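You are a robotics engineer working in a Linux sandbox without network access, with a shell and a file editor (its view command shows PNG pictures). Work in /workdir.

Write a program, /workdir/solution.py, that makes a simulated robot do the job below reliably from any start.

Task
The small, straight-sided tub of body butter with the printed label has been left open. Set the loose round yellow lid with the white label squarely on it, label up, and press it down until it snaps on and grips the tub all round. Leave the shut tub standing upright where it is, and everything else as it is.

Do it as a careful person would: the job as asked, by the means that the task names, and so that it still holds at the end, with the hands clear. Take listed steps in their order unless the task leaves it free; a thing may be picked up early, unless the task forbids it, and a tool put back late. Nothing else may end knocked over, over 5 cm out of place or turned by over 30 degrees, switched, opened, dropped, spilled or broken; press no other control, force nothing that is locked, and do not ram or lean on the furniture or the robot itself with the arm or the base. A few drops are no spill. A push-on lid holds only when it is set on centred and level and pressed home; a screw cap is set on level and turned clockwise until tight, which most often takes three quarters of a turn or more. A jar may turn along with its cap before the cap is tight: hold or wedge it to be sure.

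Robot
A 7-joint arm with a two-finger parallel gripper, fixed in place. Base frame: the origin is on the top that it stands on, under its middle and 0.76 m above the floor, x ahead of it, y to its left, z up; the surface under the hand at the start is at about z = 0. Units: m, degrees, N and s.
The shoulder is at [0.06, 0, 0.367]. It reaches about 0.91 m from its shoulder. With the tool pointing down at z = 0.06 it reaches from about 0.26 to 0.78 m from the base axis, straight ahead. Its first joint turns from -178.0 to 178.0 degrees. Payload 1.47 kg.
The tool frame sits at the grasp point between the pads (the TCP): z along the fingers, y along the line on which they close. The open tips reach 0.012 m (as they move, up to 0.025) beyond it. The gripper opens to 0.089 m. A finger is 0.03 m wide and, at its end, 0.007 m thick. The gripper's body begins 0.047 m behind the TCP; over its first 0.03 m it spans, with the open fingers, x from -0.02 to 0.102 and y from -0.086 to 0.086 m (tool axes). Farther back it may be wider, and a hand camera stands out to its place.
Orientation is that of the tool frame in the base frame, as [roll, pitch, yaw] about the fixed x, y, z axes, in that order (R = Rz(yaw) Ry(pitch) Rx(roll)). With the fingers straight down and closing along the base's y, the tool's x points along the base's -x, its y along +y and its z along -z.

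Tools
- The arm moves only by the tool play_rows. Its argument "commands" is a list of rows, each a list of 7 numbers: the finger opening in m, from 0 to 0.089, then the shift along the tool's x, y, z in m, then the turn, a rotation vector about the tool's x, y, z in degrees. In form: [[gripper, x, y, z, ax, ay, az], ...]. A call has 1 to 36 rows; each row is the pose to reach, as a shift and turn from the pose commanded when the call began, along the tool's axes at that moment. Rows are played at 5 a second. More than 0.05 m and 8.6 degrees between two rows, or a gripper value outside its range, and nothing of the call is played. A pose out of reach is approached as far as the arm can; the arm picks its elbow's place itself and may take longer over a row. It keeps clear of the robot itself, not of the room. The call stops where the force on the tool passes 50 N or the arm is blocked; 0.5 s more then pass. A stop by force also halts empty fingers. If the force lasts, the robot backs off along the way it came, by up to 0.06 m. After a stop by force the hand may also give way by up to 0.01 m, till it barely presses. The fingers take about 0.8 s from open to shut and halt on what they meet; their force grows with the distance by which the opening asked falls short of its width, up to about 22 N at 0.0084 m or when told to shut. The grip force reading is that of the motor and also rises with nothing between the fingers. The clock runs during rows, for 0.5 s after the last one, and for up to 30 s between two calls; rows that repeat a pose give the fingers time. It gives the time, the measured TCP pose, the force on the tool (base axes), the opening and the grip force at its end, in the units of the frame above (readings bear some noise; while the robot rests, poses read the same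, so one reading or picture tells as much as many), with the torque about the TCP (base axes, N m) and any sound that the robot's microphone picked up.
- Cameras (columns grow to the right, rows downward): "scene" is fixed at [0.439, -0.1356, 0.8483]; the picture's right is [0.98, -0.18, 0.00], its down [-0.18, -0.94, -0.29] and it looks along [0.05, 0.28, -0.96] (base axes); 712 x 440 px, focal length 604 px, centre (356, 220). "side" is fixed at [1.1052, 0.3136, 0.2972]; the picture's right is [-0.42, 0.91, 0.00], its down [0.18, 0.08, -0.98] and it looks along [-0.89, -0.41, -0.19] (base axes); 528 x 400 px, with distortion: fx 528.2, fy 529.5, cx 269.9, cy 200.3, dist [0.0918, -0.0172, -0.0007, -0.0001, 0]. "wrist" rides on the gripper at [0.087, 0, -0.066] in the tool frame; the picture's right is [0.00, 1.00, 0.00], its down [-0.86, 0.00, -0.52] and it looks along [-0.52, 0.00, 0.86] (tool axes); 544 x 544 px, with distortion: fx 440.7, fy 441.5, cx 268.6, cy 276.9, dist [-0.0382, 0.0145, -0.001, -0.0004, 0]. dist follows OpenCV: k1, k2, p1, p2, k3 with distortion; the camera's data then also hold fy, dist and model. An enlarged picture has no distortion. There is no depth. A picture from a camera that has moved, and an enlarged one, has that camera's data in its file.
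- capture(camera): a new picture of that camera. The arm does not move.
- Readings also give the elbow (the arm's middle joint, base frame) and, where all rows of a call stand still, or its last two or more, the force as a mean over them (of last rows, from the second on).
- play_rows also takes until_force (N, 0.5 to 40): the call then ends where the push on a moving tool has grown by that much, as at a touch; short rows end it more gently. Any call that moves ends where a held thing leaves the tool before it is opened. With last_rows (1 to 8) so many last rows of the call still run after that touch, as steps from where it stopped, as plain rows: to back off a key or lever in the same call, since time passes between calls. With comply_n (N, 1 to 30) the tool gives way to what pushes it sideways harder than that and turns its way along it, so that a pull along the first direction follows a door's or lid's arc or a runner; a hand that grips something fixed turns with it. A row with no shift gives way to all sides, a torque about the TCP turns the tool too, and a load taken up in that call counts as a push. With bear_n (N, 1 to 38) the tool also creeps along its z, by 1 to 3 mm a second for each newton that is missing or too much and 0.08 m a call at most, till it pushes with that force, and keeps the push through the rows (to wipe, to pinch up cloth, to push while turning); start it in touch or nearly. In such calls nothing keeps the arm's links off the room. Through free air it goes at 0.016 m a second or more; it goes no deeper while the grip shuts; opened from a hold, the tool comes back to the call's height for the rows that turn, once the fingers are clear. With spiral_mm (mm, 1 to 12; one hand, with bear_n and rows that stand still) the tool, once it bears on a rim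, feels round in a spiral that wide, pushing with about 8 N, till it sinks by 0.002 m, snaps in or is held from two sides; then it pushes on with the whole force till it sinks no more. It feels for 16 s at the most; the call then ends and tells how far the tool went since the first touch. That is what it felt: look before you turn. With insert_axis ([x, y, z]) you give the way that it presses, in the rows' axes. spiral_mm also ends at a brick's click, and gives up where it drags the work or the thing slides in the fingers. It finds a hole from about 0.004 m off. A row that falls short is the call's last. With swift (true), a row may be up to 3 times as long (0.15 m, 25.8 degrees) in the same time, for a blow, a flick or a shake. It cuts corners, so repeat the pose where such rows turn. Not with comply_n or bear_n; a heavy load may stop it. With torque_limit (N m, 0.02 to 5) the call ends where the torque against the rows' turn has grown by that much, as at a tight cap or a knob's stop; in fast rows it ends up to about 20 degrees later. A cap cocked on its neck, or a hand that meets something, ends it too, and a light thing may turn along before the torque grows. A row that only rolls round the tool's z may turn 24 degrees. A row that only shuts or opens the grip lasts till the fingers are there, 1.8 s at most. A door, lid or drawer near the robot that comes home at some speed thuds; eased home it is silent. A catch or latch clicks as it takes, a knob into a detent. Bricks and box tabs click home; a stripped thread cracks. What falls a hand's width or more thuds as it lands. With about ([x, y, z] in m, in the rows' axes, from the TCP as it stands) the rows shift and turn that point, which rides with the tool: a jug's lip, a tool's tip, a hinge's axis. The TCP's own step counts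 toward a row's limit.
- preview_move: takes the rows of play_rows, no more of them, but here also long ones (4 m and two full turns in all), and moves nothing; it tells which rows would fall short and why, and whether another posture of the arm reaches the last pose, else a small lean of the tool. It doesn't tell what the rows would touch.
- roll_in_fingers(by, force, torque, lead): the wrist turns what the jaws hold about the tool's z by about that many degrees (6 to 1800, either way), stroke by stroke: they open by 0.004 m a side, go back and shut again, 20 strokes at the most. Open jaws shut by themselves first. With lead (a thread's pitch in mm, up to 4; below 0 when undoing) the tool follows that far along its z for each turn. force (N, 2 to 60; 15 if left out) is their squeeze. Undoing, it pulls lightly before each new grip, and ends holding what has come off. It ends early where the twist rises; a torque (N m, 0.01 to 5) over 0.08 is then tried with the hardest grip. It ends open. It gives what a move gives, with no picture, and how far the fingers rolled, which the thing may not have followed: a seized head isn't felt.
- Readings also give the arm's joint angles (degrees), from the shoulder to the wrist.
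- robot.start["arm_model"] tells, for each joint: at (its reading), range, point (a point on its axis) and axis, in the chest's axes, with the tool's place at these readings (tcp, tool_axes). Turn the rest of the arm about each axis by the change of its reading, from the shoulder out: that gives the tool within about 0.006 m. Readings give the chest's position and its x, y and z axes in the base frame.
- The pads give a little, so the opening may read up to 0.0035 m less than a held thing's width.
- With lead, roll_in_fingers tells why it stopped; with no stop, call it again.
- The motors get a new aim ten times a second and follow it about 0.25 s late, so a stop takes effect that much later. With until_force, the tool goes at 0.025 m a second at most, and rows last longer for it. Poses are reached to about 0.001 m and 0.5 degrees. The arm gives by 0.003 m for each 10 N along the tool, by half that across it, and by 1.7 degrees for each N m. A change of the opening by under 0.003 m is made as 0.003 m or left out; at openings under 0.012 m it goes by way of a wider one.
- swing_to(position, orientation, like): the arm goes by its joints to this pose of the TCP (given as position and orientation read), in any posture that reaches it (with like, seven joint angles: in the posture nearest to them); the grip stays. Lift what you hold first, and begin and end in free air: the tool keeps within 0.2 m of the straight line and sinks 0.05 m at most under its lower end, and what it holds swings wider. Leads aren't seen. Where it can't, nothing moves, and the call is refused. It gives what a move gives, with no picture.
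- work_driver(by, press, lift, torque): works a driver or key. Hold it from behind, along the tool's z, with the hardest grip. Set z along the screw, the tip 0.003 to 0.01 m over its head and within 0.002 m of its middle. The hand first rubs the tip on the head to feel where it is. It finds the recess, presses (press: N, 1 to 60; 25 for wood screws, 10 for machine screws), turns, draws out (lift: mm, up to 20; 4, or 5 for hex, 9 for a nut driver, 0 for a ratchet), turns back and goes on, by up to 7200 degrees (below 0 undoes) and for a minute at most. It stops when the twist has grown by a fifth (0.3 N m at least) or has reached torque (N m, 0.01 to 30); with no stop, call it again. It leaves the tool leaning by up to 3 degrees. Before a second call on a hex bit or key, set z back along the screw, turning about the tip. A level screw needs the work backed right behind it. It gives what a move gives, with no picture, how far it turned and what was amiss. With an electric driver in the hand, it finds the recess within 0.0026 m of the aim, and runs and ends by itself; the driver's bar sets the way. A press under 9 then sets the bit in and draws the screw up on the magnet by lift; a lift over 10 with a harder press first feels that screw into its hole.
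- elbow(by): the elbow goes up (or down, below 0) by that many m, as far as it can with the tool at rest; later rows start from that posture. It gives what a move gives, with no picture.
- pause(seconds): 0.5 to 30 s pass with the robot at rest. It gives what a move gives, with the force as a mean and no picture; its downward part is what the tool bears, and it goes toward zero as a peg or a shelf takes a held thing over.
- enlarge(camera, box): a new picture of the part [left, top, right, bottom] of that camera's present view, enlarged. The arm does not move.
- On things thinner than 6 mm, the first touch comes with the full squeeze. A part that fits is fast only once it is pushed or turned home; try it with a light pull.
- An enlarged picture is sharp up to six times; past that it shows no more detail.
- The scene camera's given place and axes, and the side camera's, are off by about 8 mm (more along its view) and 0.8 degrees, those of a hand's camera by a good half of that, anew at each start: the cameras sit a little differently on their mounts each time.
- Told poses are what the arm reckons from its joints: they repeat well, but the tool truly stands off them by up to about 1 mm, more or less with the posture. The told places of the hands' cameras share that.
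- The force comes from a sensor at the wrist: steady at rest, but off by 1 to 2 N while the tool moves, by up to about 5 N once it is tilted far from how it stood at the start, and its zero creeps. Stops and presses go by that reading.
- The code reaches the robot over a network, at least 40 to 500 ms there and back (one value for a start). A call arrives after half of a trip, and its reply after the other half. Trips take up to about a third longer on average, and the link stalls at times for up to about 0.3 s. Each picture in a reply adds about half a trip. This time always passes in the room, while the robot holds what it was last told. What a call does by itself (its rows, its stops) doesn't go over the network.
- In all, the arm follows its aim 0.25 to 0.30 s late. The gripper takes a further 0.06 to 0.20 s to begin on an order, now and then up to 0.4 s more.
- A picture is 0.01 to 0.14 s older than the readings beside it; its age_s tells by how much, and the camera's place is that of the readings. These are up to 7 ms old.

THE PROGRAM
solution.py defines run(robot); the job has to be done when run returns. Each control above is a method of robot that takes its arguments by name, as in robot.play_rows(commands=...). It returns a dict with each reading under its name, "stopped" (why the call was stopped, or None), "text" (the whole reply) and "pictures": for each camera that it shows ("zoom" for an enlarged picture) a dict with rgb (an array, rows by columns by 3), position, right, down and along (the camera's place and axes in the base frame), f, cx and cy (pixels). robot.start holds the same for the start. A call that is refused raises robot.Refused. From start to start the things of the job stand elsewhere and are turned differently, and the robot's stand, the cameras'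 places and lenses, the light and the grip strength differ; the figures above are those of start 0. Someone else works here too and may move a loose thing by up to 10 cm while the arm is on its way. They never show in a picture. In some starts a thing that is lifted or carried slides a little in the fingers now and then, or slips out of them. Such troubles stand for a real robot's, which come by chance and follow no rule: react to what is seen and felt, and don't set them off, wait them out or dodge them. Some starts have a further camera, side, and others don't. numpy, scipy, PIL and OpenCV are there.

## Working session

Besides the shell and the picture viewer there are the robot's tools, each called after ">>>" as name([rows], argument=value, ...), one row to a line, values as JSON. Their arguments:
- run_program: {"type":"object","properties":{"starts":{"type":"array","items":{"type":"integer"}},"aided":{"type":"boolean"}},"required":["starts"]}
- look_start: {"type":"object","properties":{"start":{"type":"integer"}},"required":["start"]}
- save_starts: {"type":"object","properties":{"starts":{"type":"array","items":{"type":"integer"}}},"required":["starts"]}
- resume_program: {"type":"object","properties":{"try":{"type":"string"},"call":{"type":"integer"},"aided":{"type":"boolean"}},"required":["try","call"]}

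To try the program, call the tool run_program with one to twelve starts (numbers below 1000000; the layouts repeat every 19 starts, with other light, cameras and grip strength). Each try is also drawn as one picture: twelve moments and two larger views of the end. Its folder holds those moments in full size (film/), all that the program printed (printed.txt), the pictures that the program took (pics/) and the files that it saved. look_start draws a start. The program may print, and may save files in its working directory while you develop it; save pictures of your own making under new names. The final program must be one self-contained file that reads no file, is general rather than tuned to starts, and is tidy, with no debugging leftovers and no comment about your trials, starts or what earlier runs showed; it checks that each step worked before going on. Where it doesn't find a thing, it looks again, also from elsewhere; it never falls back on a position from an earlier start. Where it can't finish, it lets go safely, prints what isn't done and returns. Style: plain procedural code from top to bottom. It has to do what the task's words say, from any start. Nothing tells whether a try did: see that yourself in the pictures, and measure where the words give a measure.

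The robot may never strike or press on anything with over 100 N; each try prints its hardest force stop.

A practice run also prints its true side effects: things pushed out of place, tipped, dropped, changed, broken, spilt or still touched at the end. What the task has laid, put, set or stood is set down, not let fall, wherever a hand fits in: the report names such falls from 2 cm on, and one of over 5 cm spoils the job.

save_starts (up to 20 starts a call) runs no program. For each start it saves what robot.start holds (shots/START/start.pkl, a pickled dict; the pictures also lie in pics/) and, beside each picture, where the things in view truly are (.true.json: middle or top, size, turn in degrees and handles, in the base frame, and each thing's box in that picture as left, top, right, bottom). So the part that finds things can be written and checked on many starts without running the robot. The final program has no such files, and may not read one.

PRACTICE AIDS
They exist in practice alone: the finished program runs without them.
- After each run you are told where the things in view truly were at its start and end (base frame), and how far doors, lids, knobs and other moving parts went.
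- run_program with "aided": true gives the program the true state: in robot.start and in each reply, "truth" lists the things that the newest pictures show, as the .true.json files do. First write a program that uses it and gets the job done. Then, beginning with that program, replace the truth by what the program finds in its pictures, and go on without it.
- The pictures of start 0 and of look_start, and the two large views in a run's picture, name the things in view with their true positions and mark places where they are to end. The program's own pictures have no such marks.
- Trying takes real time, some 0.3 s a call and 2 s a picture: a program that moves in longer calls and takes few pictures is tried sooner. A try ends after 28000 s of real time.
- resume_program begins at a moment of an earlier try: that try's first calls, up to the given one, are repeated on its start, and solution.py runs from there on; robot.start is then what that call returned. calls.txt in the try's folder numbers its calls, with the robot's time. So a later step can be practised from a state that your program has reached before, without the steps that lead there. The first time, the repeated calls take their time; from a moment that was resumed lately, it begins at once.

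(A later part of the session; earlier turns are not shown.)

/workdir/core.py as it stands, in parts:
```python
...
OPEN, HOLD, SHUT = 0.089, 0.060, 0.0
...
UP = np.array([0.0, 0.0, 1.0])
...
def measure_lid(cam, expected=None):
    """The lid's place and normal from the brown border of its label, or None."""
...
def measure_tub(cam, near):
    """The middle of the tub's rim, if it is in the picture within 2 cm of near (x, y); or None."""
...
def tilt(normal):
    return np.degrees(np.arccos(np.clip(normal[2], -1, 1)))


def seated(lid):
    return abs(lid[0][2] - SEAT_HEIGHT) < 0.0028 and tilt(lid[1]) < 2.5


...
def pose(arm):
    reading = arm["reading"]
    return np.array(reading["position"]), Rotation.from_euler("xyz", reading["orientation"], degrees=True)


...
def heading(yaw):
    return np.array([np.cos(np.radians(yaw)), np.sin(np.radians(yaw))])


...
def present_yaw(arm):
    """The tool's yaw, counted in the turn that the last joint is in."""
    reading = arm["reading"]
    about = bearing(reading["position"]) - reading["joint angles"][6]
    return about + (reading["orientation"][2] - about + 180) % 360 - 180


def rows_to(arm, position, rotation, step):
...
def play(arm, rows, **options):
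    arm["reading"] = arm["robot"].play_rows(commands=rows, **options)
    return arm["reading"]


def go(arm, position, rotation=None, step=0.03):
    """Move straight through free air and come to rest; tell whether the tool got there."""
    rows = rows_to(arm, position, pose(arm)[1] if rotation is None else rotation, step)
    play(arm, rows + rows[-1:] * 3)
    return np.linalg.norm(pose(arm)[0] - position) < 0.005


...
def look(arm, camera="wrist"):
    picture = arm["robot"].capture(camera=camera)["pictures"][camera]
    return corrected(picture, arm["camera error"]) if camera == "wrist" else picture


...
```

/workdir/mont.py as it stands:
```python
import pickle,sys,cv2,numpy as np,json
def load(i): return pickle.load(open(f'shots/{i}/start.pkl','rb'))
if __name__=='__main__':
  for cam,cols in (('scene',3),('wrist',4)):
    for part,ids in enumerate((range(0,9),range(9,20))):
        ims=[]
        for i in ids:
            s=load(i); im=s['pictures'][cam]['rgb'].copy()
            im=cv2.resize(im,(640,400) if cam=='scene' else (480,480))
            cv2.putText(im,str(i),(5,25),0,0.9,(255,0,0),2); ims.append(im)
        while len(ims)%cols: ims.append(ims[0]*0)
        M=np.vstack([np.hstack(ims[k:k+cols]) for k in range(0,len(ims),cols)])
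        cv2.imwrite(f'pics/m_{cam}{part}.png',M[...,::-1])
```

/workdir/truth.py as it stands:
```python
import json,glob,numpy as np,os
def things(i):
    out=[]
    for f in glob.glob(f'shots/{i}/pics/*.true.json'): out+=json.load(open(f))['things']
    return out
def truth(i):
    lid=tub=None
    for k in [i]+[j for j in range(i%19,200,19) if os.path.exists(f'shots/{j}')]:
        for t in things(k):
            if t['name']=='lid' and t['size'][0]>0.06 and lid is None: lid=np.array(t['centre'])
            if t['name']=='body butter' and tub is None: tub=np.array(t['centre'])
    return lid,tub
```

```bash
cd /workdir && for s in 7 9; do echo == $s; grep -n "press_lid" runs/011_start$s/trace.txt | cut -c1-250; done; python3 - <<'E'
import pickle
for s in (7,9,3):
    L=pickle.load(open(f'runs/011_start{s}/log.pkl','rb'))
    for n,who,o,r in L:
        if 'bear_n' in o: print(s,r['text'][:1200]); print()
E
```

```text
== 7
79: 55 press_lid>set_grip  72.5 [0.2913, 0.075, 0.1703] [179.8, 0.0, 59.6] [0.2, 0.0, -0.8] 0.0   b[0.291, 0.075, 0.025]/0 l[0.291, 0.075, 0.049]/0 
80: 56 press_lid>go_exactly>go  74.9 [0.2919, 0.0757, 0.0874] [179.8, 0.0, 59.6] [0.1, -0.1, -0.8] 0.0   b[0.291, 0.075, 0.025]/0 l[0.291, 0.075, 0.049]/0 
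81: 57 press_lid>go_exactly>go  76.3 [0.2916, 0.0748, 0.0875] [-179.7, 0.1, 59.6] [-0.1, 0.1, -0.9] 0.0   b[0.291, 0.075, 0.025]/0 l[0.291, 0.075, 0.049]/0 
82: 58 press_lid>go_exactly>go  77.7 [0.2918, 0.0758, 0.0874] [179.8, 0.0, 59.6] [-0.1, -0.2, -0.9] 0.0   b[0.291, 0.075, 0.025]/0 l[0.291, 0.075, 0.049]/0 
83: 59 press_lid>go_exactly>go  79.1 [0.2916, 0.0746, 0.0883] [179.8, 0.0, 59.6] [0.0, -0.2, -1.0] 0.0   b[0.291, 0.075, 0.025]/0 l[0.291, 0.075, 0.049]/0 
84: 60 press_lid>go_exactly>go  80.5 [0.2919, 0.0756, 0.0873] [-179.7, 0.1, 59.6] [0.4, -0.1, -0.5] 0.0   b[0.291, 0.075, 0.025]/0 l[0.291, 0.075, 0.049]/0 
85: 61 press_lid>feel_down {'until_force': 3} 82.8 [0.2919, 0.0753, 0.0785] [-179.7, 0.1, 59.6] [-0.8, -0.7, 2.1] 0.0  stopped in row 9: the force on the tool changed by as much as was aske b[0.291, 0.075, 0.025]/0 l[0.291, 0.075, 0.049]/0 
86: 62 press_lid {'bear_n': 22} 85.8 [0.2924, 0.0757, 0.0773] [-179.7, 0.1, 59.6] [-1.5, -1.3, 5.1] 0.0 snap  b[0.292, 0.075, 0.025]/0 l[0.292, 0.075, 0.048]/0 
87: 63 press_lid>go  88.2 [0.2911, 0.0751, 0.119] [179.8, -0.1, 59.6] [-0.4, 0.0, -0.8] 0.0   b[0.292, 0.075, 0.025]/0 l[0.292, 0.075, 0.048]/0 
88: 64 press_lid>set_grip  90.0 [0.2911, 0.0751, 0.1189] [179.8, -0.1, 59.6] [-0.6, 0.2, -0.8] 0.0888   b[0.292, 0.075, 0.025]/0 l[0.292, 0.075, 0.048]/0 
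== 9
78: 54 press_lid>set_grip  73.2 [0.3093, 0.0709, 0.17] [-179.9, 0.0, 27.6] [0.4, -0.2, 0.0] 0.0   b[0.309, 0.071, 0.025]/0 l[0.31, 0.071, 0.049]/0 
79: 55 press_lid>go_exactly>go  75.6 [0.3093, 0.0711, 0.0879] [179.8, 0.5, 28.1] [0.3, -0.2, 0.3] 0.0   b[0.309, 0.071, 0.025]/0 l[0.31, 0.071, 0.049]/0 
80: 56 press_lid>go_exactly>go  77.0 [0.3099, 0.0713, 0.0865] [-179.7, -0.3, 27.3] [0.3, -0.2, 0.1] 0.0   b[0.309, 0.071, 0.025]/0 l[0.31, 0.071, 0.049]/0 
81: 57 press_lid>go_exactly>go  78.4 [0.309, 0.0712, 0.0877] [179.9, 0.0, 27.8] [0.2, -0.1, 0.3] 0.0   b[0.309, 0.071, 0.025]/0 l[0.31, 0.071, 0.049]/0 
82: 58 press_lid>feel_down {'until_force': 3} 80.7 [0.3093, 0.0711, 0.0782] [179.9, 0.0, 27.8] [0.2, -0.3, 0.2] 0.0 snap stopped in row 9: the force on the tool changed by as much as was aske b[0.31, 0.071, 0.025]/0 l[0.31, 0.071, 0.048]/0 
83: 59 press_lid {'bear_n': 22} 82.1 [0.3096, 0.071, 0.077] [179.6, 0.1, 27.9] [0.7, -0.7, 0.8] 0.0  stopped in row 3: the force on the tool passed its limit at 58 N (the  b[0.311, 0.071, 0.025]/0 l[0.311, 0.071, 0.048]/0 
84: 60 press_lid>go  84.5 [0.3086, 0.0708, 0.1216] [179.9, 0.0, 27.6] [0.2, -0.2, 0.1] 0.0   b[0.311, 0.071, 0.025]/0 l[0.311, 0.071, 0.048]/0 
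85: 61 press_lid>set_grip  86.5 [0.3085, 0.0707, 0.1214] [179.9, 0.0, 27.6] [0.2, -0.2, 0.0] 0.0888   b[0.311, 0.071, 0.025]/0 l[0.311, 0.071, 0.048]/0 
7 time: 85.8
position: [0.2924, 0.0757, 0.0773]
orientation: [-179.7, 0.1, 59.6]
force: [-1.5, -1.3, 5.1]
mean force: [-4.34, -3.5, 20.12]
ft_torque: [-0.04, 0.0, -0.02]
opening: 0.0
grasp_force: 22.1
joint angles: [108.5, -17.6, -109.2, 167.1, -67.0, 18.0, 4.8]
elbow: [0.1402, -0.084, 0.6408]
joints allow a turn about the tool's z of: [210.0, -190.0]
chest position: [0.0, 0.0001, 0.3671]
chest axes: [[1.0, 0.0, 0.0001], [0.0, 1.0, 0.0], [-0.0001, 0.0, 1.0]]
heard: snap

9 time: 82.1
position: [0.3096, 0.071, 0.077]
orientation: [179.6, 0.1, 27.9]
force: [0.7, -0.7, 0.8]
mean force: [-7.45, -1.84, 26.7]
ft_torque: [0.06, 0.11, 0.01]
opening: 0.0
grasp_force: 20.9
joint angles: [-27.9, 5.2, 35.9, 169.3, -28.3, 7.4, 8.1]
elbow: [0.1349, -0.0051, 0.655]
joints allow a turn about the tool's z of: [180.0, -210.0]
chest position: [0.0001, -0.0, 0.367]
chest axes: [[1.0, 0.0, 0.0], [0.0, 1.0, 0.0], [0.0, 0.0, 1.0]]
stops so far: 1, the hardest at 58 N
stopped in row 3: the force on the tool passed its limit at 58 N (the readings are from after the stop); the commanded pose is now the measured one

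3 time: 93.4
position: [0.4721, 0.2781, 0.0769]
orientation: [-179.7, -0.5, 30.6]
force: [-4.4, -3.3, 21.1]
mean force: [-4.7, -3.25, 19.74]
ft_torque: [-0.01, 0.24, 0.01]
opening: 0.0
grasp_force: 21.5
joint angles: [-107.6, -38.8, 142.2, 119.6, 42.5, 35.0, -26.0]
elbow: [0.156, 0.196, 0.5691]
joints allow a turn about the tool's z of: [210.0, -170.0]
chest position: [-0.0002, -0.0002, 0.367]
chest axes: [[1.0, 0.0, 0.0003], [0.0, 1.0, 0.0002], [-0.0003, -0.0002, 1.0]]
heard: snap
```

```bash
cd /workdir && grep -v "go_exactly\|>look" runs/011_start10/trace.txt | sed -e 's/\[-\?1[78][0-9.]*, [-0-9.]*, /[/' | cut -c1-190 | sed -n 10,150p
```

```text
       = measure_lid [546.47  23.17 -10.65] tilt [-0.39  0.02]
 12 calibrate>travel>go  19.0 [0.5471, 0.0237, 0.0847] [2.3] [0.3, 0.0, 0.0] 0.0888   b[0.451, 0.083, 0.025]/0 l[0.55, 0.02, 0.005]/0 
       = measure_lid [545.9   23.21 -10.61] tilt [-0.56  0.16]
       = calibrate [  3.4   0.3 -11.5  -7.3  -0.   -0.8]
       = spot_tub []
       = spot_tub []
       = spot_tub []
       = spot_tub []
 18 likely_places>travel>rise_to>go  22.6 [0.5471, 0.0233, 0.1153] [2.2] [0.1, 0.1, 0.1] 0.0888   b[0.451, 0.083, 0.025]/0 l[0.55, 0.02, 0.005]/0 
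 19 find_tub>likely_places>travel>go  25.2 [0.4795, -0.1397, 0.1973] [-16.0] [0.3, 0.1, 0.1] 0.0888   b[0.451, 0.083, 0.025]/0 l[0.55, 0.02, 0.005]/0 
 20 find_tub>likely_places>travel>go  27.9 [0.3687, -0.2577, 0.2808] [-34.8] [0.2, 0.0, 0.4] 0.0888   b[0.451, 0.083, 0.025]/0 l[0.55, 0.02, 0.005]/0 
       = spot_tub [array([0.458, 0.064])]
 23 find_tub>travel>go  31.2 [0.4248, -0.1017, 0.2036] [-13.9] [0.4, 0.3, 0.0] 0.0888   b[0.451, 0.083, 0.025]/0 l[0.55, 0.02, 0.005]/0 
 24 find_tub>travel>go  33.7 [0.4178, 0.0582, 0.1258] [8.1] [0.2, 0.0, 0.1] 0.0888   b[0.451, 0.083, 0.025]/0 l[0.55, 0.02, 0.005]/0 
       = spot_tub [array([0.45 , 0.084])]
       = measure_tub [451.67  83.23  49.  ]
 26 find_lid>travel>go  36.2 [0.5479, 0.024, 0.17] [2.6] [0.2, -0.3, -0.1] 0.0888   b[0.451, 0.083, 0.025]/0 l[0.55, 0.02, 0.005]/0 
       = measure_lid [5.5072e+02 2.0320e+01 3.6000e-01] tilt [-0.15 -0.03]
       = grasp_yaws [  2.  17. -13. -28.]
 29 pick_lid>straddle_lid>travel>go  38.4 [0.5502, 0.0197, 0.0948] [2.2] [0.6, -0.2, 0.4] 0.0888   b[0.451, 0.083, 0.025]/0 l[0.55, 0.02, 0.005]/0 
       = measure_lid [5.506e+02 2.012e+01 1.000e-01] tilt [-0.15  0.1 ]
 31 pick_lid>straddle_lid>go  40.9 [0.5504, 0.0209, 0.0338] [1.8] [0.5, 0.0, 0.2] 0.0888   b[0.451, 0.083, 0.025]/0 l[0.55, 0.02, 0.005]/0 
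 32 pick_lid>straddle_lid>feel_down {'until_force': 3} 43.5 [0.5509, 0.0208, 0.0193] [1.8] [0.3, 0.1, 0.4] 0.0888   b[0.451, 0.083, 0.025]/0 l[0.55, 0.02, 0.005]/0 
 33 pick_lid>straddle_lid>go  45.0 [0.5509, 0.0194, 0.0195] [1.8] [0.3, -0.3, 0.1] 0.0888   b[0.451, 0.083, 0.025]/0 l[0.55, 0.02, 0.005]/0 
       = measure_lid [5.5052e+02 2.0170e+01 1.2000e-01] tilt [-0.04  0.04]
 35 pick_lid>set_grip  46.6 [0.551, 0.0193, 0.0196] [1.8] [0.4, -0.2, 0.5] 0.072   b[0.451, 0.083, 0.025]/0 l[0.55, 0.019, 0.005]/0 
 36 pick_lid>rise_to>go  49.2 [0.5502, 0.0203, 0.1152] [1.8] [0.3, 0.3, 0.0] 0.072   b[0.451, 0.083, 0.025]/0 l[0.549, 0.02, 0.1]/0 
 37 set_lid_on>find_tub>travel>go  51.5 [0.4128, 0.0755, 0.1238] [10.6] [0.3, 0.1, 0.0] 0.072   b[0.451, 0.083, 0.025]/0 l[0.412, 0.075, 0.109]/0 
       = spot_tub [array([0.452, 0.084])]
       = measure_tub [451.75  82.87  49.  ]
       = measure_lid [412.73  75.39 103.98] tilt [-0.19  0.42]
       = measure_tub [451.81  82.95  49.  ]
       = measure_lid [451.01  83.56  84.29] tilt [ 0.16 -0.  ]
       = measure_tub [451.71  83.3   49.  ]
       = measure_lid [452.35  83.35  83.85] tilt [0.21 0.05]
       = measure_tub [451.76  83.31  49.  ]
 54 set_lid_on>feel_down {'until_force': 3} 72.6 [0.4528, 0.0833, 0.0672] [10.6] [0.1, 0.3, -0.1] 0.072  stopped in row 7: the force on the tool changed by as much as was aske b[0.452, 0.083
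       = measure_lid [451.98  83.55  47.64] tilt [3.55 0.31]
 56 find_tub>travel>rise_to>go  74.8 [0.4525, 0.0835, 0.1146] [10.6] [0.6, 0.1, 0.1] 0.072   b[0.452, 0.083, 0.025]/0 l[0.452, 0.083, 0.1]/4 
 57 set_lid_on>find_tub>travel>go  76.5 [0.4123, 0.0758, 0.125] [10.5] [0.5, 0.3, 0.5] 0.072   b[0.452, 0.083, 0.025]/0 l[0.412, 0.076, 0.11]/4 
       = spot_tub [array([0.452, 0.086])]
       = measure_tub [451.93  83.03  49.  ]
       = measure_lid [411.53  75.66 105.64] tilt [3.46 1.2 ]
       = measure_tub [451.92  83.04  49.  ]
       = measure_lid [451.55  83.48  83.71] tilt [-0.15 -0.05]
       = measure_tub [452.1   83.57  49.  ]
       = measure_lid [452.34  82.55  84.52] tilt [-0.15 -0.05]
       = measure_tub [452.31  83.4   49.  ]
 77 set_lid_on>feel_down {'until_force': 3} 101.8 [0.4514, 0.0826, 0.0684] [10.3] [0.7, 0.1, 0.1] 0.072  stopped in row 5: the force on the tool changed by as much as was aske b[0.451, 0.083
       = measure_lid [451.52  83.14  49.02] tilt [-0.04  0.04]
 79 find_tub>travel>rise_to>go  104.0 [0.4512, 0.0825, 0.1149] [10.3] [0.4, -0.1, 0.0] 0.072   b[0.451, 0.083, 0.025]/0 l[0.451, 0.083, 0.1]/0 
 80 set_lid_on>find_tub>travel>go  105.7 [0.4128, 0.0761, 0.125] [10.3] [0.3, 0.0, 0.3] 0.072   b[0.451, 0.083, 0.025]/0 l[0.412, 0.076, 0.11]/4 
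       = spot_tub [array([0.454, 0.084])]
       = measure_tub [451.99  82.99  49.  ]
       = measure_lid [412.14  76.11 105.32] tilt [3.67 1.01]
       = measure_tub [452.03  83.07  49.  ]
       = measure_lid [452.96  83.22  83.98] tilt [-0.28  0.3 ]
       = measure_tub [452.34  83.21  49.  ]
       = measure_lid [453.21  83.42  84.74] tilt [-0.01 -0.09]
       = measure_tub [452.58  83.39  49.  ]
100 set_lid_on>feel_down {'until_force': 3} 131.0 [0.4524, 0.0835, 0.0687] [9.9] [0.3, -0.1, 0.6] 0.072  stopped in row 5: the force on the tool changed by as much as was aske b[0.451, 0.083
       = measure_lid [453.07  84.01  49.07] tilt [ 0.09 -0.05]
102 set_grip  132.6 [0.4524, 0.0836, 0.0686] [9.9] [0.2, 0.1, 0.0] 0.0888   b[0.451, 0.083, 0.025]/0 l[0.453, 0.084, 0.052]/5 
103 find_lid>travel>rise_to>go  134.6 [0.452, 0.0836, 0.115] [9.9] [0.8, -0.2, 0.1] 0.0888   b[0.451, 0.083, 0.025]/0 l[0.453, 0.084, 0.052]/5 
104 find_lid>travel>go  136.3 [0.453, 0.0832, 0.17] [10.5] [0.5, 0.2, -0.2] 0.0888   b[0.451, 0.083, 0.025]/0 l[0.453, 0.084, 0.052]/5 
       = measure_lid [453.08  83.84  47.08] tilt [3.86 2.51]
       = grasp_yaws [25. 10. 40. -5.]
107 pick_lid>straddle_lid>travel>go  138.5 [0.4532, 0.0834, 0.0966] [25.4] [0.5, 0.1, 0.4] 0.0888   b[0.451, 0.083, 0.025]/0 l[0.453, 0.084, 0.052]/5 
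       = measure_lid [452.49  83.99  46.73] tilt [3.7  2.55]
109 pick_lid>straddle_lid>go  140.1 [0.4519, 0.0841, 0.084] [25.5] [0.6, 0.2, 0.5] 0.0888   b[0.451, 0.083, 0.025]/0 l[0.453, 0.084, 0.052]/5 
110 pick_lid>straddle_lid>feel_down {'until_force': 3} 143.4 [0.4527, 0.0842, 0.0657] [25.5] [0.5, -0.3, 0.3] 0.0888   b[0.451, 0.083, 0.025]/0 l[0.453, 0.084, 0.052]/5 
111 pick_lid>straddle_lid>go  144.8 [0.4527, 0.0843, 0.0658] [25.5] [0.4, 0.0, 0.4] 0.0888   b[0.451, 0.083, 0.025]/0 l[0.453, 0.084, 0.052]/5 
       = measure_lid [452.67  83.75  46.81] tilt [3.81 2.59]
113 pick_lid>set_grip  146.4 [0.4527, 0.0843, 0.0658] [25.5] [0.5, -0.2, 0.4] 0.0716   b[0.451, 0.083, 0.025]/0 l[0.452, 0.084, 0.052]/5 
114 pick_lid>rise_to>go  148.5 [0.452, 0.0839, 0.1147] [25.5] [0.4, 0.0, -0.1] 0.0716   b[0.451, 0.083, 0.025]/0 l[0.451, 0.084, 0.101]/5 
115 set_lid_on>find_tub>travel>go  150.2 [0.4163, 0.066, 0.1246] [25.4] [0.8, 0.2, 0.2] 0.0716   b[0.451, 0.083, 0.025]/0 l[0.415, 0.066, 0.111]/5 
       = spot_tub [array([0.448, 0.084])]
       = measure_tub [451.85  83.41  49.  ]
       = measure_lid [415.14  65.89 105.84] tilt [4.91 1.77]
       = measure_tub [451.87  83.38  49.  ]
       = measure_lid [451.57  82.82  84.76] tilt [-0.02  0.03]
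       = measure_tub [452.04  83.68  49.  ]
       = measure_lid [452.24  84.12  83.27] tilt [-0.06  0.02]
       = measure_tub [452.46  83.53  49.  ]
131 set_lid_on>feel_down {'until_force': 3} 169.4 [0.4521, 0.0837, 0.0676] [25.5] [0.4, -0.2, 0.0] 0.0716  stopped in row 5: the force on the tool changed by as much as was aske b[0.451, 0.0
       = measure_lid [452.66  84.12  48.73] tilt [0.89 0.57]
133 find_tub>travel>rise_to>go  171.6 [0.4521, 0.0832, 0.1147] [25.4] [0.4, -0.1, 0.0] 0.0716   b[0.451, 0.083, 0.025]/0 l[0.452, 0.083, 0.101]/1 
134 set_lid_on>find_tub>travel>go  173.3 [0.4158, 0.0661, 0.1253] [25.4] [0.5, 0.0, 0.5] 0.0716   b[0.451, 0.083, 0.025]/0 l[0.415, 0.066, 0.111]/6 
       = spot_tub [array([0.45 , 0.084])]
       = measure_tub [452.04  83.38  49.  ]
       = measure_lid [414.69  65.87 106.7 ] tilt [5.38 2.6 ]
       = measure_tub [452.02  83.46  49.  ]
       = measure_lid [451.84  83.5   84.54] tilt [0.03 0.32]
       = measure_tub [452.04  83.82  49.  ]
       = measure_lid [452.43  84.2   84.12] tilt [-0.32  0.05]
       = measure_tub [452.07  83.81  49.  ]
151 set_lid_on>feel_down {'until_force': 3} 194.4 [0.4517, 0.0835, 0.0677] [25.4] [0.3, 0.1, 0.1] 0.0708  stopped in row 6: the force on the tool changed by as much as was aske b[0.451, 0.08
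       = measure_lid [452.58  84.02  48.67] tilt [0.41 0.44]
153 find_tub>travel>rise_to>go  196.7 [0.4512, 0.0833, 0.1145] [25.4] [0.7, 0.4, 0.0] 0.0708   b[0.451, 0.083, 0.025]/0 l[0.452, 0.084, 0.1]/1 
154 set_lid_on>find_tub>travel>go  198.4 [0.416, 0.0658, 0.1256] [25.5] [0.6, 0.2, 0.1] 0.0708   b[0.451, 0.083, 0.025]/0 l[0.415, 0.065, 0.111]/7 
       = spot_tub [array([0.448, 0.084])]
       = measure_tub [451.76  83.58  49.  ]
       = measure_lid [414.72  65.62 106.66] tilt [6.13 2.82]
       = measure_tub [451.79  83.57  49.  ]
       = measure_lid [451.09  83.66  83.29] tilt [4.17 1.93]
       = measure_tub [452.21  83.8   49.  ]
       = measure_lid [452.27  83.82  83.28] tilt [-0.14  0.21]
       = measure_tub [452.19  83.68  49.  ]
170 set_lid_on>feel_down {'until_force': 3} 218.3 [0.4504, 0.0824, 0.0646] [25.6] [0.3, 0.0, 0.5] 0.0708  stopped in row 8: the force on the tool changed by as much as was aske b[0.452, 0.08
       = measure_lid [452.32  83.56  44.79] tilt [-0.08  0.19]
172 set_grip  220.0 [0.4504, 0.0824, 0.0646] [25.6] [0.4, 0.0, 0.4] 0.0888   b[0.452, 0.083, 0.025]/0 l[0.452, 0.083, 0.049]/0 
173 find_lid>travel>rise_to>go  222.0 [0.4501, 0.0829, 0.1148] [25.6] [0.5, 0.1, 0.1] 0.0888   b[0.452, 0.083, 0.025]/0 l[0.452, 0.083, 0.049]/0 
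174 find_lid>travel>go  223.7 [0.4523, 0.0829, 0.1698] [25.5] [0.4, 0.1, 0.7] 0.0888   b[0.452, 0.083, 0.025]/0 l[0.452, 0.083, 0.049]/0 
       = measure_lid [452.63  83.42  44.56] tilt [-0.31  0.22]
176 press_lid>set_grip  225.7 [0.4523, 0.0829, 0.1698] [25.5] [0.3, 0.0, 0.6] 0.0   b[0.452, 0.083, 0.025]/0 l[0.452, 0.083, 0.049]/0 
178 press_lid>feel_down {'until_force': 3} 230.3 [0.4526, 0.0828, 0.0787] [25.5] [0.3, -0.1, 1.0] 0.0  stopped in row 8: the force on the tool changed by as much as was aske b[0.452, 0.083, 
179 press_lid {'bear_n': 22} 233.4 [0.4546, 0.0835, 0.0769] [25.5] [-4.3, -1.1, 21.2] 0.0 snap  b[0.454, 0.084, 0.025]/0 l[0.454, 0.084, 0.048]/0 
180 press_lid>go  235.8 [0.4508, 0.0834, 0.1103] [25.5] [0.4, -0.1, 0.0] 0.0   b[0.453, 0.084, 0.025]/0 l[0.453, 0.084, 0.048]/0 
181 press_lid>set_grip  237.9 [0.4508, 0.0834, 0.1101] [25.5] [0.4, -0.1, -0.1] 0.0888   b[0.453, 0.084, 0.025]/0 l[0.453, 0.084, 0.048]/0 
       = measure_lid [453.9   84.23  43.52] tilt [-0.12 -0.  ]
183 lid_holds>straddle_lid>travel>go  239.5 [0.4535, 0.0844, 0.0953] [25.5] [0.5, -0.1, 0.3] 0.0888   b[0.453, 0.084, 0.025]/0 l[0.453, 0.084, 0.048]/0 
       = measure_lid [453.69  84.15  43.58] tilt [-0.09 -0.03]
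185 lid_holds>straddle_lid>go  241.4 [0.4539, 0.0836, 0.077] [25.5] [0.2, 0.1, 0.5] 0.0888   b[0.453, 0.084, 0.025]/0 l[0.453, 0.084, 0.048]/0 
186 lid_holds>straddle_lid>feel_down {'until_force': 3} 244.0 [0.4536, 0.0843, 0.0625] [25.5] [0.3, 0.0, -0.2] 0.0888   b[0.453, 0.084, 0.025]/0 l[0.453, 0.084, 0.048]/0 
187 lid_holds>straddle_lid>go  245.5 [0.4536, 0.0842, 0.0626] [25.5] [0.5, -0.1, -0.1] 0.0888   b[0.453, 0.084, 0.025]/0 l[0.453, 0.084, 0.048]/0 
       = measure_lid [453.72  84.17  43.24] tilt [-0.17 -0.01]
189 lid_holds>upward_force {'seconds': 1.0} 247.3 [0.4535, 0.0842, 0.0626] [25.5] [0.6, 0.0, 0.0] 0.0888   b[0.453, 0.084, 0.025]/0 l[0.453, 0.084, 0.048]/0 
190 lid_holds>set_grip  248.7 [0.4536, 0.0842, 0.0627] [25.5] [0.6, 0.3, 0.4] 0.0708   b[0.453, 0.084, 0.025]/0 l[0.453, 0.084, 0.048]/0 
191 lid_holds>go  250.6 [0.4537, 0.084, 0.0671] [25.5] [0.6, 0.2, -1.3] 0.0708   b[0.454, 0.084, 0.029]/0 l[0.454, 0.084, 0.052]/0 
192 lid_holds>upward_force {'seconds': 1.0} 252.2 [0.4537, 0.0841, 0.0671] [25.5] [0.7, 0.1, -1.5] 0.0708   b[0.454, 0.084, 0.029]/0 l[0.454, 0.084, 0.052]/0 
193 lid_holds>go  254.0 [0.4535, 0.0843, 0.0626] [25.5] [0.5, 0.3, -0.2] 0.0708   b[0.453, 0.084, 0.025]/0 l[0.453, 0.084, 0.048]/0 
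194 lid_holds>set_grip  255.5 [0.4535, 0.0843, 0.0626] [25.5] [0.7, 0.3, 0.3] 0.0888   b[0.453, 0.084, 0.025]/0 l[0.453, 0.084, 0.048]/0 
195 let_go>rise_to>go  258.3 [0.4544, 0.0837, 0.1702] [25.5] [0.7, -0.1, 0.3] 0.0888   b[0.453, 0.084, 0.025]/0 l[0.453, 0.084, 0.048]/0 
```

```bash
cd /workdir && cat > exp1.py <<'E'

def aim_lid(arm, lid, target, normal=UP):
    here, turned = pose(arm)
    turn = Rotation.align_vectors([normal], [lid[1]])[0]
    return target - turn.apply(lid[0] - here), turn * turned

def glide(arm, position, rotation, step, force):
    rows = rows_to(arm, position, rotation, step)
    return play(arm, rows + rows[-1:] * 2, until_force=force)["stopped"] is not None

def trial(arm, tub, err, lean=0.1, out=0.002, back=0.001, back2=0.002):
    picture = look(arm)
    lid, tub = measure_lid(picture), measure_tub(picture, tub)
    ahead = np.r_[heading(present_yaw(arm)), 0]
    side = np.cross(UP, ahead)
    aim = tub + err[0]*0.001*ahead + err[1]*0.001*side
    leaning = (UP + lean * ahead) / np.hypot(1, lean)
    poses = [aim_lid(arm, lid, aim + a*ahead + z*UP, n) for a, z, n in
             [(out, 0.008, leaning), (out, 0.0005, leaning), (-back, 0.0005, leaning), (-back2, -0.003, UP), (-back2, -0.008, UP)]]
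    go(arm, *poses[0], step=0.01)
    st = [glide(arm, *p, 0.0006, 3) for p in poses[1:]]
    seen = measure_lid(look(arm))
    print('err', err, 'stops', st, 'z %.1f tilt %.1f' % (seen[0][2]*1000, tilt(seen[1])), 'moved', np.round((seen[0]-tub)[:2]*1000,1), 'OK' if seated(seen) else 'FAIL', arm['reading'].get('heard',''))
    go(arm, *aim_lid(arm, seen, np.r_[seen[0][:2], 0.084]), step=0.005)
    return seen[0]

def run(robot):
    arm = {"robot": robot, "reading": robot.start, "grip": HOLD, "camera error": np.array([3.4,0.3,-11.5,-7.3,0,-0.8])/1000,
           "turn": 0.0, "bad yaws": [], "lid": None, "tub": None}
    picture = look(arm)
    lid, tub = measure_lid(picture), measure_tub(picture, np.array([0.452,0.083]))
    go(arm, *aim_lid(arm, lid, tub + 0.035*UP), step=0.015)
    for err in [(0,0),(1,0),(-1,0),(0,1),(0,-1),(1,1),(-1,-1),(0,1.5),(0,-1.5),(2,0),(-2,0),(0,2.2),(0,-2.2)]:
        tub = trial(arm, tub, err)
E
cat core.py exp1.py devtail.py > solution.py
```

```text
(no output)
```

>>> resume_program(try="011_start10", call=37, aided=true)

```text
start 10: the program ran to its end; ended at 248 s after 106 calls; force stops 0; side effects: body butter/cap is still touched; picture: runs/012_start10/film.png
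truly, at the start (base frame, m): body butter middle [0.451, 0.083, 0.025], turned 113.0 degrees; glue bottle cap middle [0.243, 0.538, 0.164], turned 20.0 degrees; glue bottle middle [0.243, 0.538, 0.125], turned 20.0 degrees; white earphone case lid middle [0.325, 0.4, 0.021], turned to -0.0 degrees (shut 0.0, open 115.0); lilac pill case lid middle [0.322, 0.548, 0.062], turned to -0.0 degrees (shut 0.0, open 115.0); cream pot lid middle [0.243, 0.538, 0.075], turned 0.0 degrees; white earphone case middle [0.325, 0.4, 0.007], turned 25.0 degrees; yellow duck figure middle [0.317, 0.488, 0.028], turned 30.0 degrees; lilac pill case middle [0.322, 0.548, 0.049], turned 6.0 degrees; yellow highlighter cap middle [0.307, 0.301, 0.007], turned 172.0 degrees; pink keepsake box lid middle [0.327, 0.548, 0.038], turned to -0.0 degrees (shut 0.0, open 115.0); pink highlighter cap middle [0.277, 0.296, 0.007], turned 177.0 degrees; green highlighter cap middle [0.247, 0.29, 0.007], turned -178.0 degrees; highlighter middle [0.3, 0.256, 0.008], turned 172.0 degrees; panda figure middle [0.413, 0.539, 0.039], turned 0.0 degrees; cream-collared pot middle [0.243, 0.538, 0.038], turned 0.0 degrees
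truly, at the end (base frame, m): body butter middle [0.43, 0.074, 0.025], turned 113.0 degrees; lid middle [0.429, 0.074, 0.088], turned 4.0 degrees; highlighter middle [0.3, 0.256, 0.008], turned 172.0 degrees; highlighter middle [0.274, 0.25, 0.008], turned 177.0 degrees; highlighter middle [0.248, 0.244, 0.008], turned -178.0 degrees; yellow highlighter cap middle [0.307, 0.301, 0.007], turned 172.0 degrees; pink highlighter cap middle [0.277, 0.296, 0.007], turned 177.0 degrees; green highlighter cap middle [0.247, 0.29, 0.007], turned -178.0 degrees; sponge middle [0.13, 0.17, 0.013]; white earphone case lid middle [0.325, 0.4, 0.021], turned to -0.0 degrees (shut 0.0, open 115.0); white earphone case middle [0.325, 0.4, 0.007], turned 25.0 degrees; yellow duck figure middle [0.317, 0.488, 0.028], turned 30.0 degrees
truly, parts that move: white earphone case lid turns from 0 (shut) to 115 (open) degrees: -0 at the start, -0 to -0 on the way, -0 at the end; lilac pill case lid turns from 0 (shut) to 115 (open) degrees: -0 at the start, -0 to -0 on the way, -0 at the end; pink keepsake box lid turns from 0 (shut) to 115 (open) degrees: -0 at the start, -0 to -0 on the way, -0 at the end
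err (0, 0) stops [False, False, False, True] z 44.9 tilt 0.5 moved [-1.7 -0.2] OK 
err (1, 0) stops [False, False, False, True] z 44.7 tilt 0.1 moved [-0.5 -0.5] OK 
err (-1, 0) stops [False, False, False, True] z 44.6 tilt 0.1 moved [-2.7 -1.2] OK 
err (0, 1) stops [False, False, False, True] z 44.7 tilt 0.1 moved [-2.6  0.4] OK 
err (0, -1) stops [False, False, False, True] z 44.8 tilt 0.3 moved [-1.1 -1.1] OK 
err (1, 1) stops [False, False, True, True] z 48.3 tilt 3.2 moved [-0.   1.3] FAIL 
err (-1, -1) stops [False, False, False, True] z 44.8 tilt 0.4 moved [-2.7 -2.1] OK 
err (0, 1.5) stops [False, False, False, True] z 44.8 tilt 0.4 moved [-1.8  0.5] OK 
err (0, -1.5) stops [False, False, False, True] z 44.7 tilt 0.1 moved [-2.  -2.3] OK 
err (2, 0) stops [False, False, False, True] z 44.7 tilt 0.1 moved [-0.4  0.3] OK 
err (-2, 0) stops [False, False, False, True] z 44.7 tilt 0.3 moved [-3.4 -0.5] OK 
err (0, 2.2) stops [False, False, True, True] z 49.5 tilt 3.6 moved [-0.5  2.1] FAIL 
err (0, -2.2) stops [False, False, False, True] z 44.7 tilt 0.3 moved [-1.5 -2.2] OK
```

```bash
cd /workdir && python3 - <<'E'
import pickle,numpy as np
L=pickle.load(open('runs/012_start10/log.pkl','rb'))
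for k,(n,who,o,r) in enumerate(L):
    if n=='capture': 
        continue
    if k in range(2,10) or k in range(42,51) or k in range(90,99):
        t={x['name']:x for x in r['truth'] if x['name']=='body butter' or (x['name']=='lid' and x['size'][0]>0.06)}
        print(k,who,r['position'],r['orientation'],r['force'],(r['stopped'] or '')[:18],t['body butter']['centre'],t['lid']['centre'],t['lid']['tilt'],t['lid']['size'])
print(t['lid'])
E
grep -n "measure_" runs/012_start10/trace.txt | sed -n 15,24p
```

```text
3 trial>go [0.4558, 0.0837, 0.0765] [-179.7, 5.6, 10.5] [0.2, 0.2, 0.1]  [0.451, 0.083, 0.025] [0.453, 0.083, 0.062] 6 [0.072, 0.072, 0.01]
4 trial>glide [0.4567, 0.0838, 0.0696] [-179.7, 5.6, 10.5] [0.4, -0.1, 0.1]  [0.451, 0.083, 0.025] [0.454, 0.083, 0.055] 6 [0.072, 0.072, 0.01]
5 trial>glide [0.4536, 0.084, 0.0684] [-179.7, 5.6, 10.5] [0.7, -0.2, -0.1]  [0.451, 0.083, 0.025] [0.451, 0.084, 0.054] 6 [0.072, 0.072, 0.01]
6 trial>glide [0.4498, 0.0824, 0.0658] [-179.3, 0.4, 10.6] [0.1, -0.2, 0.3]  [0.449, 0.083, 0.025] [0.449, 0.082, 0.051] 1 [0.072, 0.072, 0.01]
7 trial>glide [0.4508, 0.0828, 0.0644] [-179.3, 0.3, 10.6] [0.3, -0.1, 1.2] stopped in row 5:  [0.449, 0.083, 0.025] [0.45, 0.083, 0.05] 1 [0.072, 0.072, 0.01]
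9 trial>go [0.4501, 0.0827, 0.1029] [-179.8, 0.2, 10.5] [0.4, -0.3, -0.1]  [0.449, 0.083, 0.025] [0.449, 0.083, 0.088] 0 [0.072, 0.072, 0.01]
43 trial>go [0.4489, 0.082, 0.0768] [-179.6, 5.7, 10.6] [0.3, -0.1, 0.6]  [0.443, 0.08, 0.025] [0.447, 0.082, 0.062] 6 [0.072, 0.072, 0.01]
44 trial>glide [0.4488, 0.0821, 0.0695] [-179.6, 5.7, 10.6] [0.4, 0.1, 0.5]  [0.443, 0.08, 0.025] [0.447, 0.082, 0.055] 6 [0.072, 0.072, 0.01]
45 trial>glide [0.4471, 0.0815, 0.0685] [-179.6, 5.7, 10.6] [0.7, -0.1, 0.4]  [0.443, 0.08, 0.025] [0.445, 0.081, 0.054] 6 [0.072, 0.072, 0.01]
46 trial>glide [0.4451, 0.0818, 0.0679] [-179.8, 4.4, 10.5] [0.2, -0.5, 0.2] stopped in row 4:  [0.442, 0.081, 0.025] [0.443, 0.081, 0.053] 4 [0.072, 0.072, 0.01]
47 trial>glide [0.4456, 0.0817, 0.068] [-179.9, 3.2, 10.4] [0.4, 0.0, 0.5] stopped in row 4:  [0.442, 0.08, 0.025] [0.444, 0.081, 0.053] 3 [0.072, 0.072, 0.01]
49 trial>go [0.4442, 0.0814, 0.104] [-179.4, 0.0, 10.5] [0.1, 0.1, 0.3]  [0.442, 0.08, 0.025] [0.443, 0.081, 0.089] 0 [0.072, 0.072, 0.01]
91 trial>go [0.4372, 0.0798, 0.0768] [179.9, 5.7, 10.6] [0.4, 0.1, 0.7]  [0.433, 0.076, 0.025] [0.435, 0.079, 0.062] 6 [0.072, 0.072, 0.01]
92 trial>glide [0.4376, 0.0789, 0.069] [-179.7, 5.9, 10.7] [0.5, 0.0, 1.5]  [0.433, 0.076, 0.025] [0.436, 0.079, 0.054] 6 [0.072, 0.072, 0.01]
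93 trial>glide [0.4349, 0.0791, 0.0691] [-179.7, 5.9, 10.7] [0.4, -0.4, 0.8]  [0.431, 0.077, 0.025] [0.433, 0.079, 0.054] 6 [0.072, 0.072, 0.01]
94 trial>glide [0.4339, 0.0787, 0.0692] [-179.4, 5.0, 10.8] [0.4, 0.3, 0.8] stopped in row 3:  [0.431, 0.077, 0.025] [0.432, 0.078, 0.055] 5 [0.072, 0.072, 0.01]
95 trial>glide [0.4343, 0.0787, 0.069] [-179.5, 3.7, 10.7] [-0.2, 0.3, 1.6] stopped in row 4:  [0.431, 0.077, 0.025] [0.433, 0.079, 0.054] 4 [0.072, 0.072, 0.01]
97 trial>go [0.4333, 0.0788, 0.1033] [-179.7, 0.1, 10.7] [0.4, -0.1, 0.0]  [0.431, 0.077, 0.025] [0.433, 0.079, 0.088] 0 [0.072, 0.072, 0.01]
{'name': 'lid', 'centre': [0.433, 0.079, 0.088], 'size': [0.072, 0.072, 0.01], 'yaw': 4.0, 'tilt': 0, 'foot_top_z': [0.084, 0.093]}
50:       = measure_lid [444.75  81.43  83.85] tilt [ 0.17 -0.27]
51:       = measure_tub [444.67  81.69  49.  ]
58:       = measure_lid [443.59  80.58  44.82] tilt [-0.06 -0.26]
61:       = measure_lid [443.3  80.3  83.4] tilt [-0.26  0.2 ]
62:       = measure_tub [444.1   80.44  49.  ]
69:       = measure_lid [444.08  81.77  48.35] tilt [3.09 0.78]
72:       = measure_lid [443.59  81.7   84.46] tilt [ 0.07 -0.22]
73:       = measure_tub [442.82  80.81  49.  ]
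80:       = measure_lid [440.15  78.72  44.77] tilt [-0.33 -0.29]
83:       = measure_lid [440.04  79.26  83.91] tilt [ 0.08 -0.  ]
```

```bash
cd /workdir && cat > t4.py <<'E'
import core,pickle,glob,numpy as np,sys
from mont import load
from truth import truth
from multiprocessing import Pool
def scores(fn,cam):
    rec=[]
    old=core.peaks
    def pk(grid,score,least):
        pl=old(grid,score.copy(),least)
        for p in pl:
            k=np.argmin(np.linalg.norm(grid[...,:2]-p,axis=-1)); rec.append((p,float(score.ravel()[k])))
        return pl
    core.peaks=pk; fn(cam); core.peaks=old
    return rec
def one(job):
    tag,cam,lid,tub=job
    out=[]
    for name,fn,t in (('lid',core.spot_lid,lid),('tub',core.spot_tub,tub)):
        for p,s in scores(fn,cam):
            out.append((tag,name,np.linalg.norm(p-t[:2])<0.04,round(s,3),np.round(p,3)))
    return out
jobs=[]
for i in range(80):
    s=load(i); lid,tub=truth(i)
    for c in s['pictures']:
        if c!='side': jobs.append((f'{i}{c}',s['pictures'][c],lid,tub))
res=sum(Pool(4).map(one,jobs),[])
for name in ('lid','tub'):
    for c in ('scene','wrist'):
        t=sorted(r[3] for r in res if r[1]==name and r[2] and c in r[0])
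        print(name,c,'true',len(t),t[:8])
    print(' false',[(r[0],r[3],tuple(r[4])) for r in res if r[1]==name and not r[2]])
E
nproc; time python3 t4.py | sed 's/np.float64//g'
```

```text
2
lid scene true 78 [0.603, 0.802, 0.811, 0.847, 0.852, 0.856, 0.856, 0.86]
lid wrist true 48 [0.322, 0.324, 0.392, 0.637, 0.667, 0.722, 0.751, 0.817]
 false []
tub scene true 80 [0.094, 0.095, 0.096, 0.097, 0.101, 0.101, 0.104, 0.104]
tub wrist true 33 [0.042, 0.048, 0.051, 0.057, 0.069, 0.069, 0.07, 0.074]
 false [('15scene', 0.08, ((0.576), (0.114))), ('47scene', 0.046, ((0.726), (-0.018))), ('77scene', 0.057, ((0.606), (-0.2)))]
real	0m41.918s
user	1m16.105s
sys	0m3.747s
```

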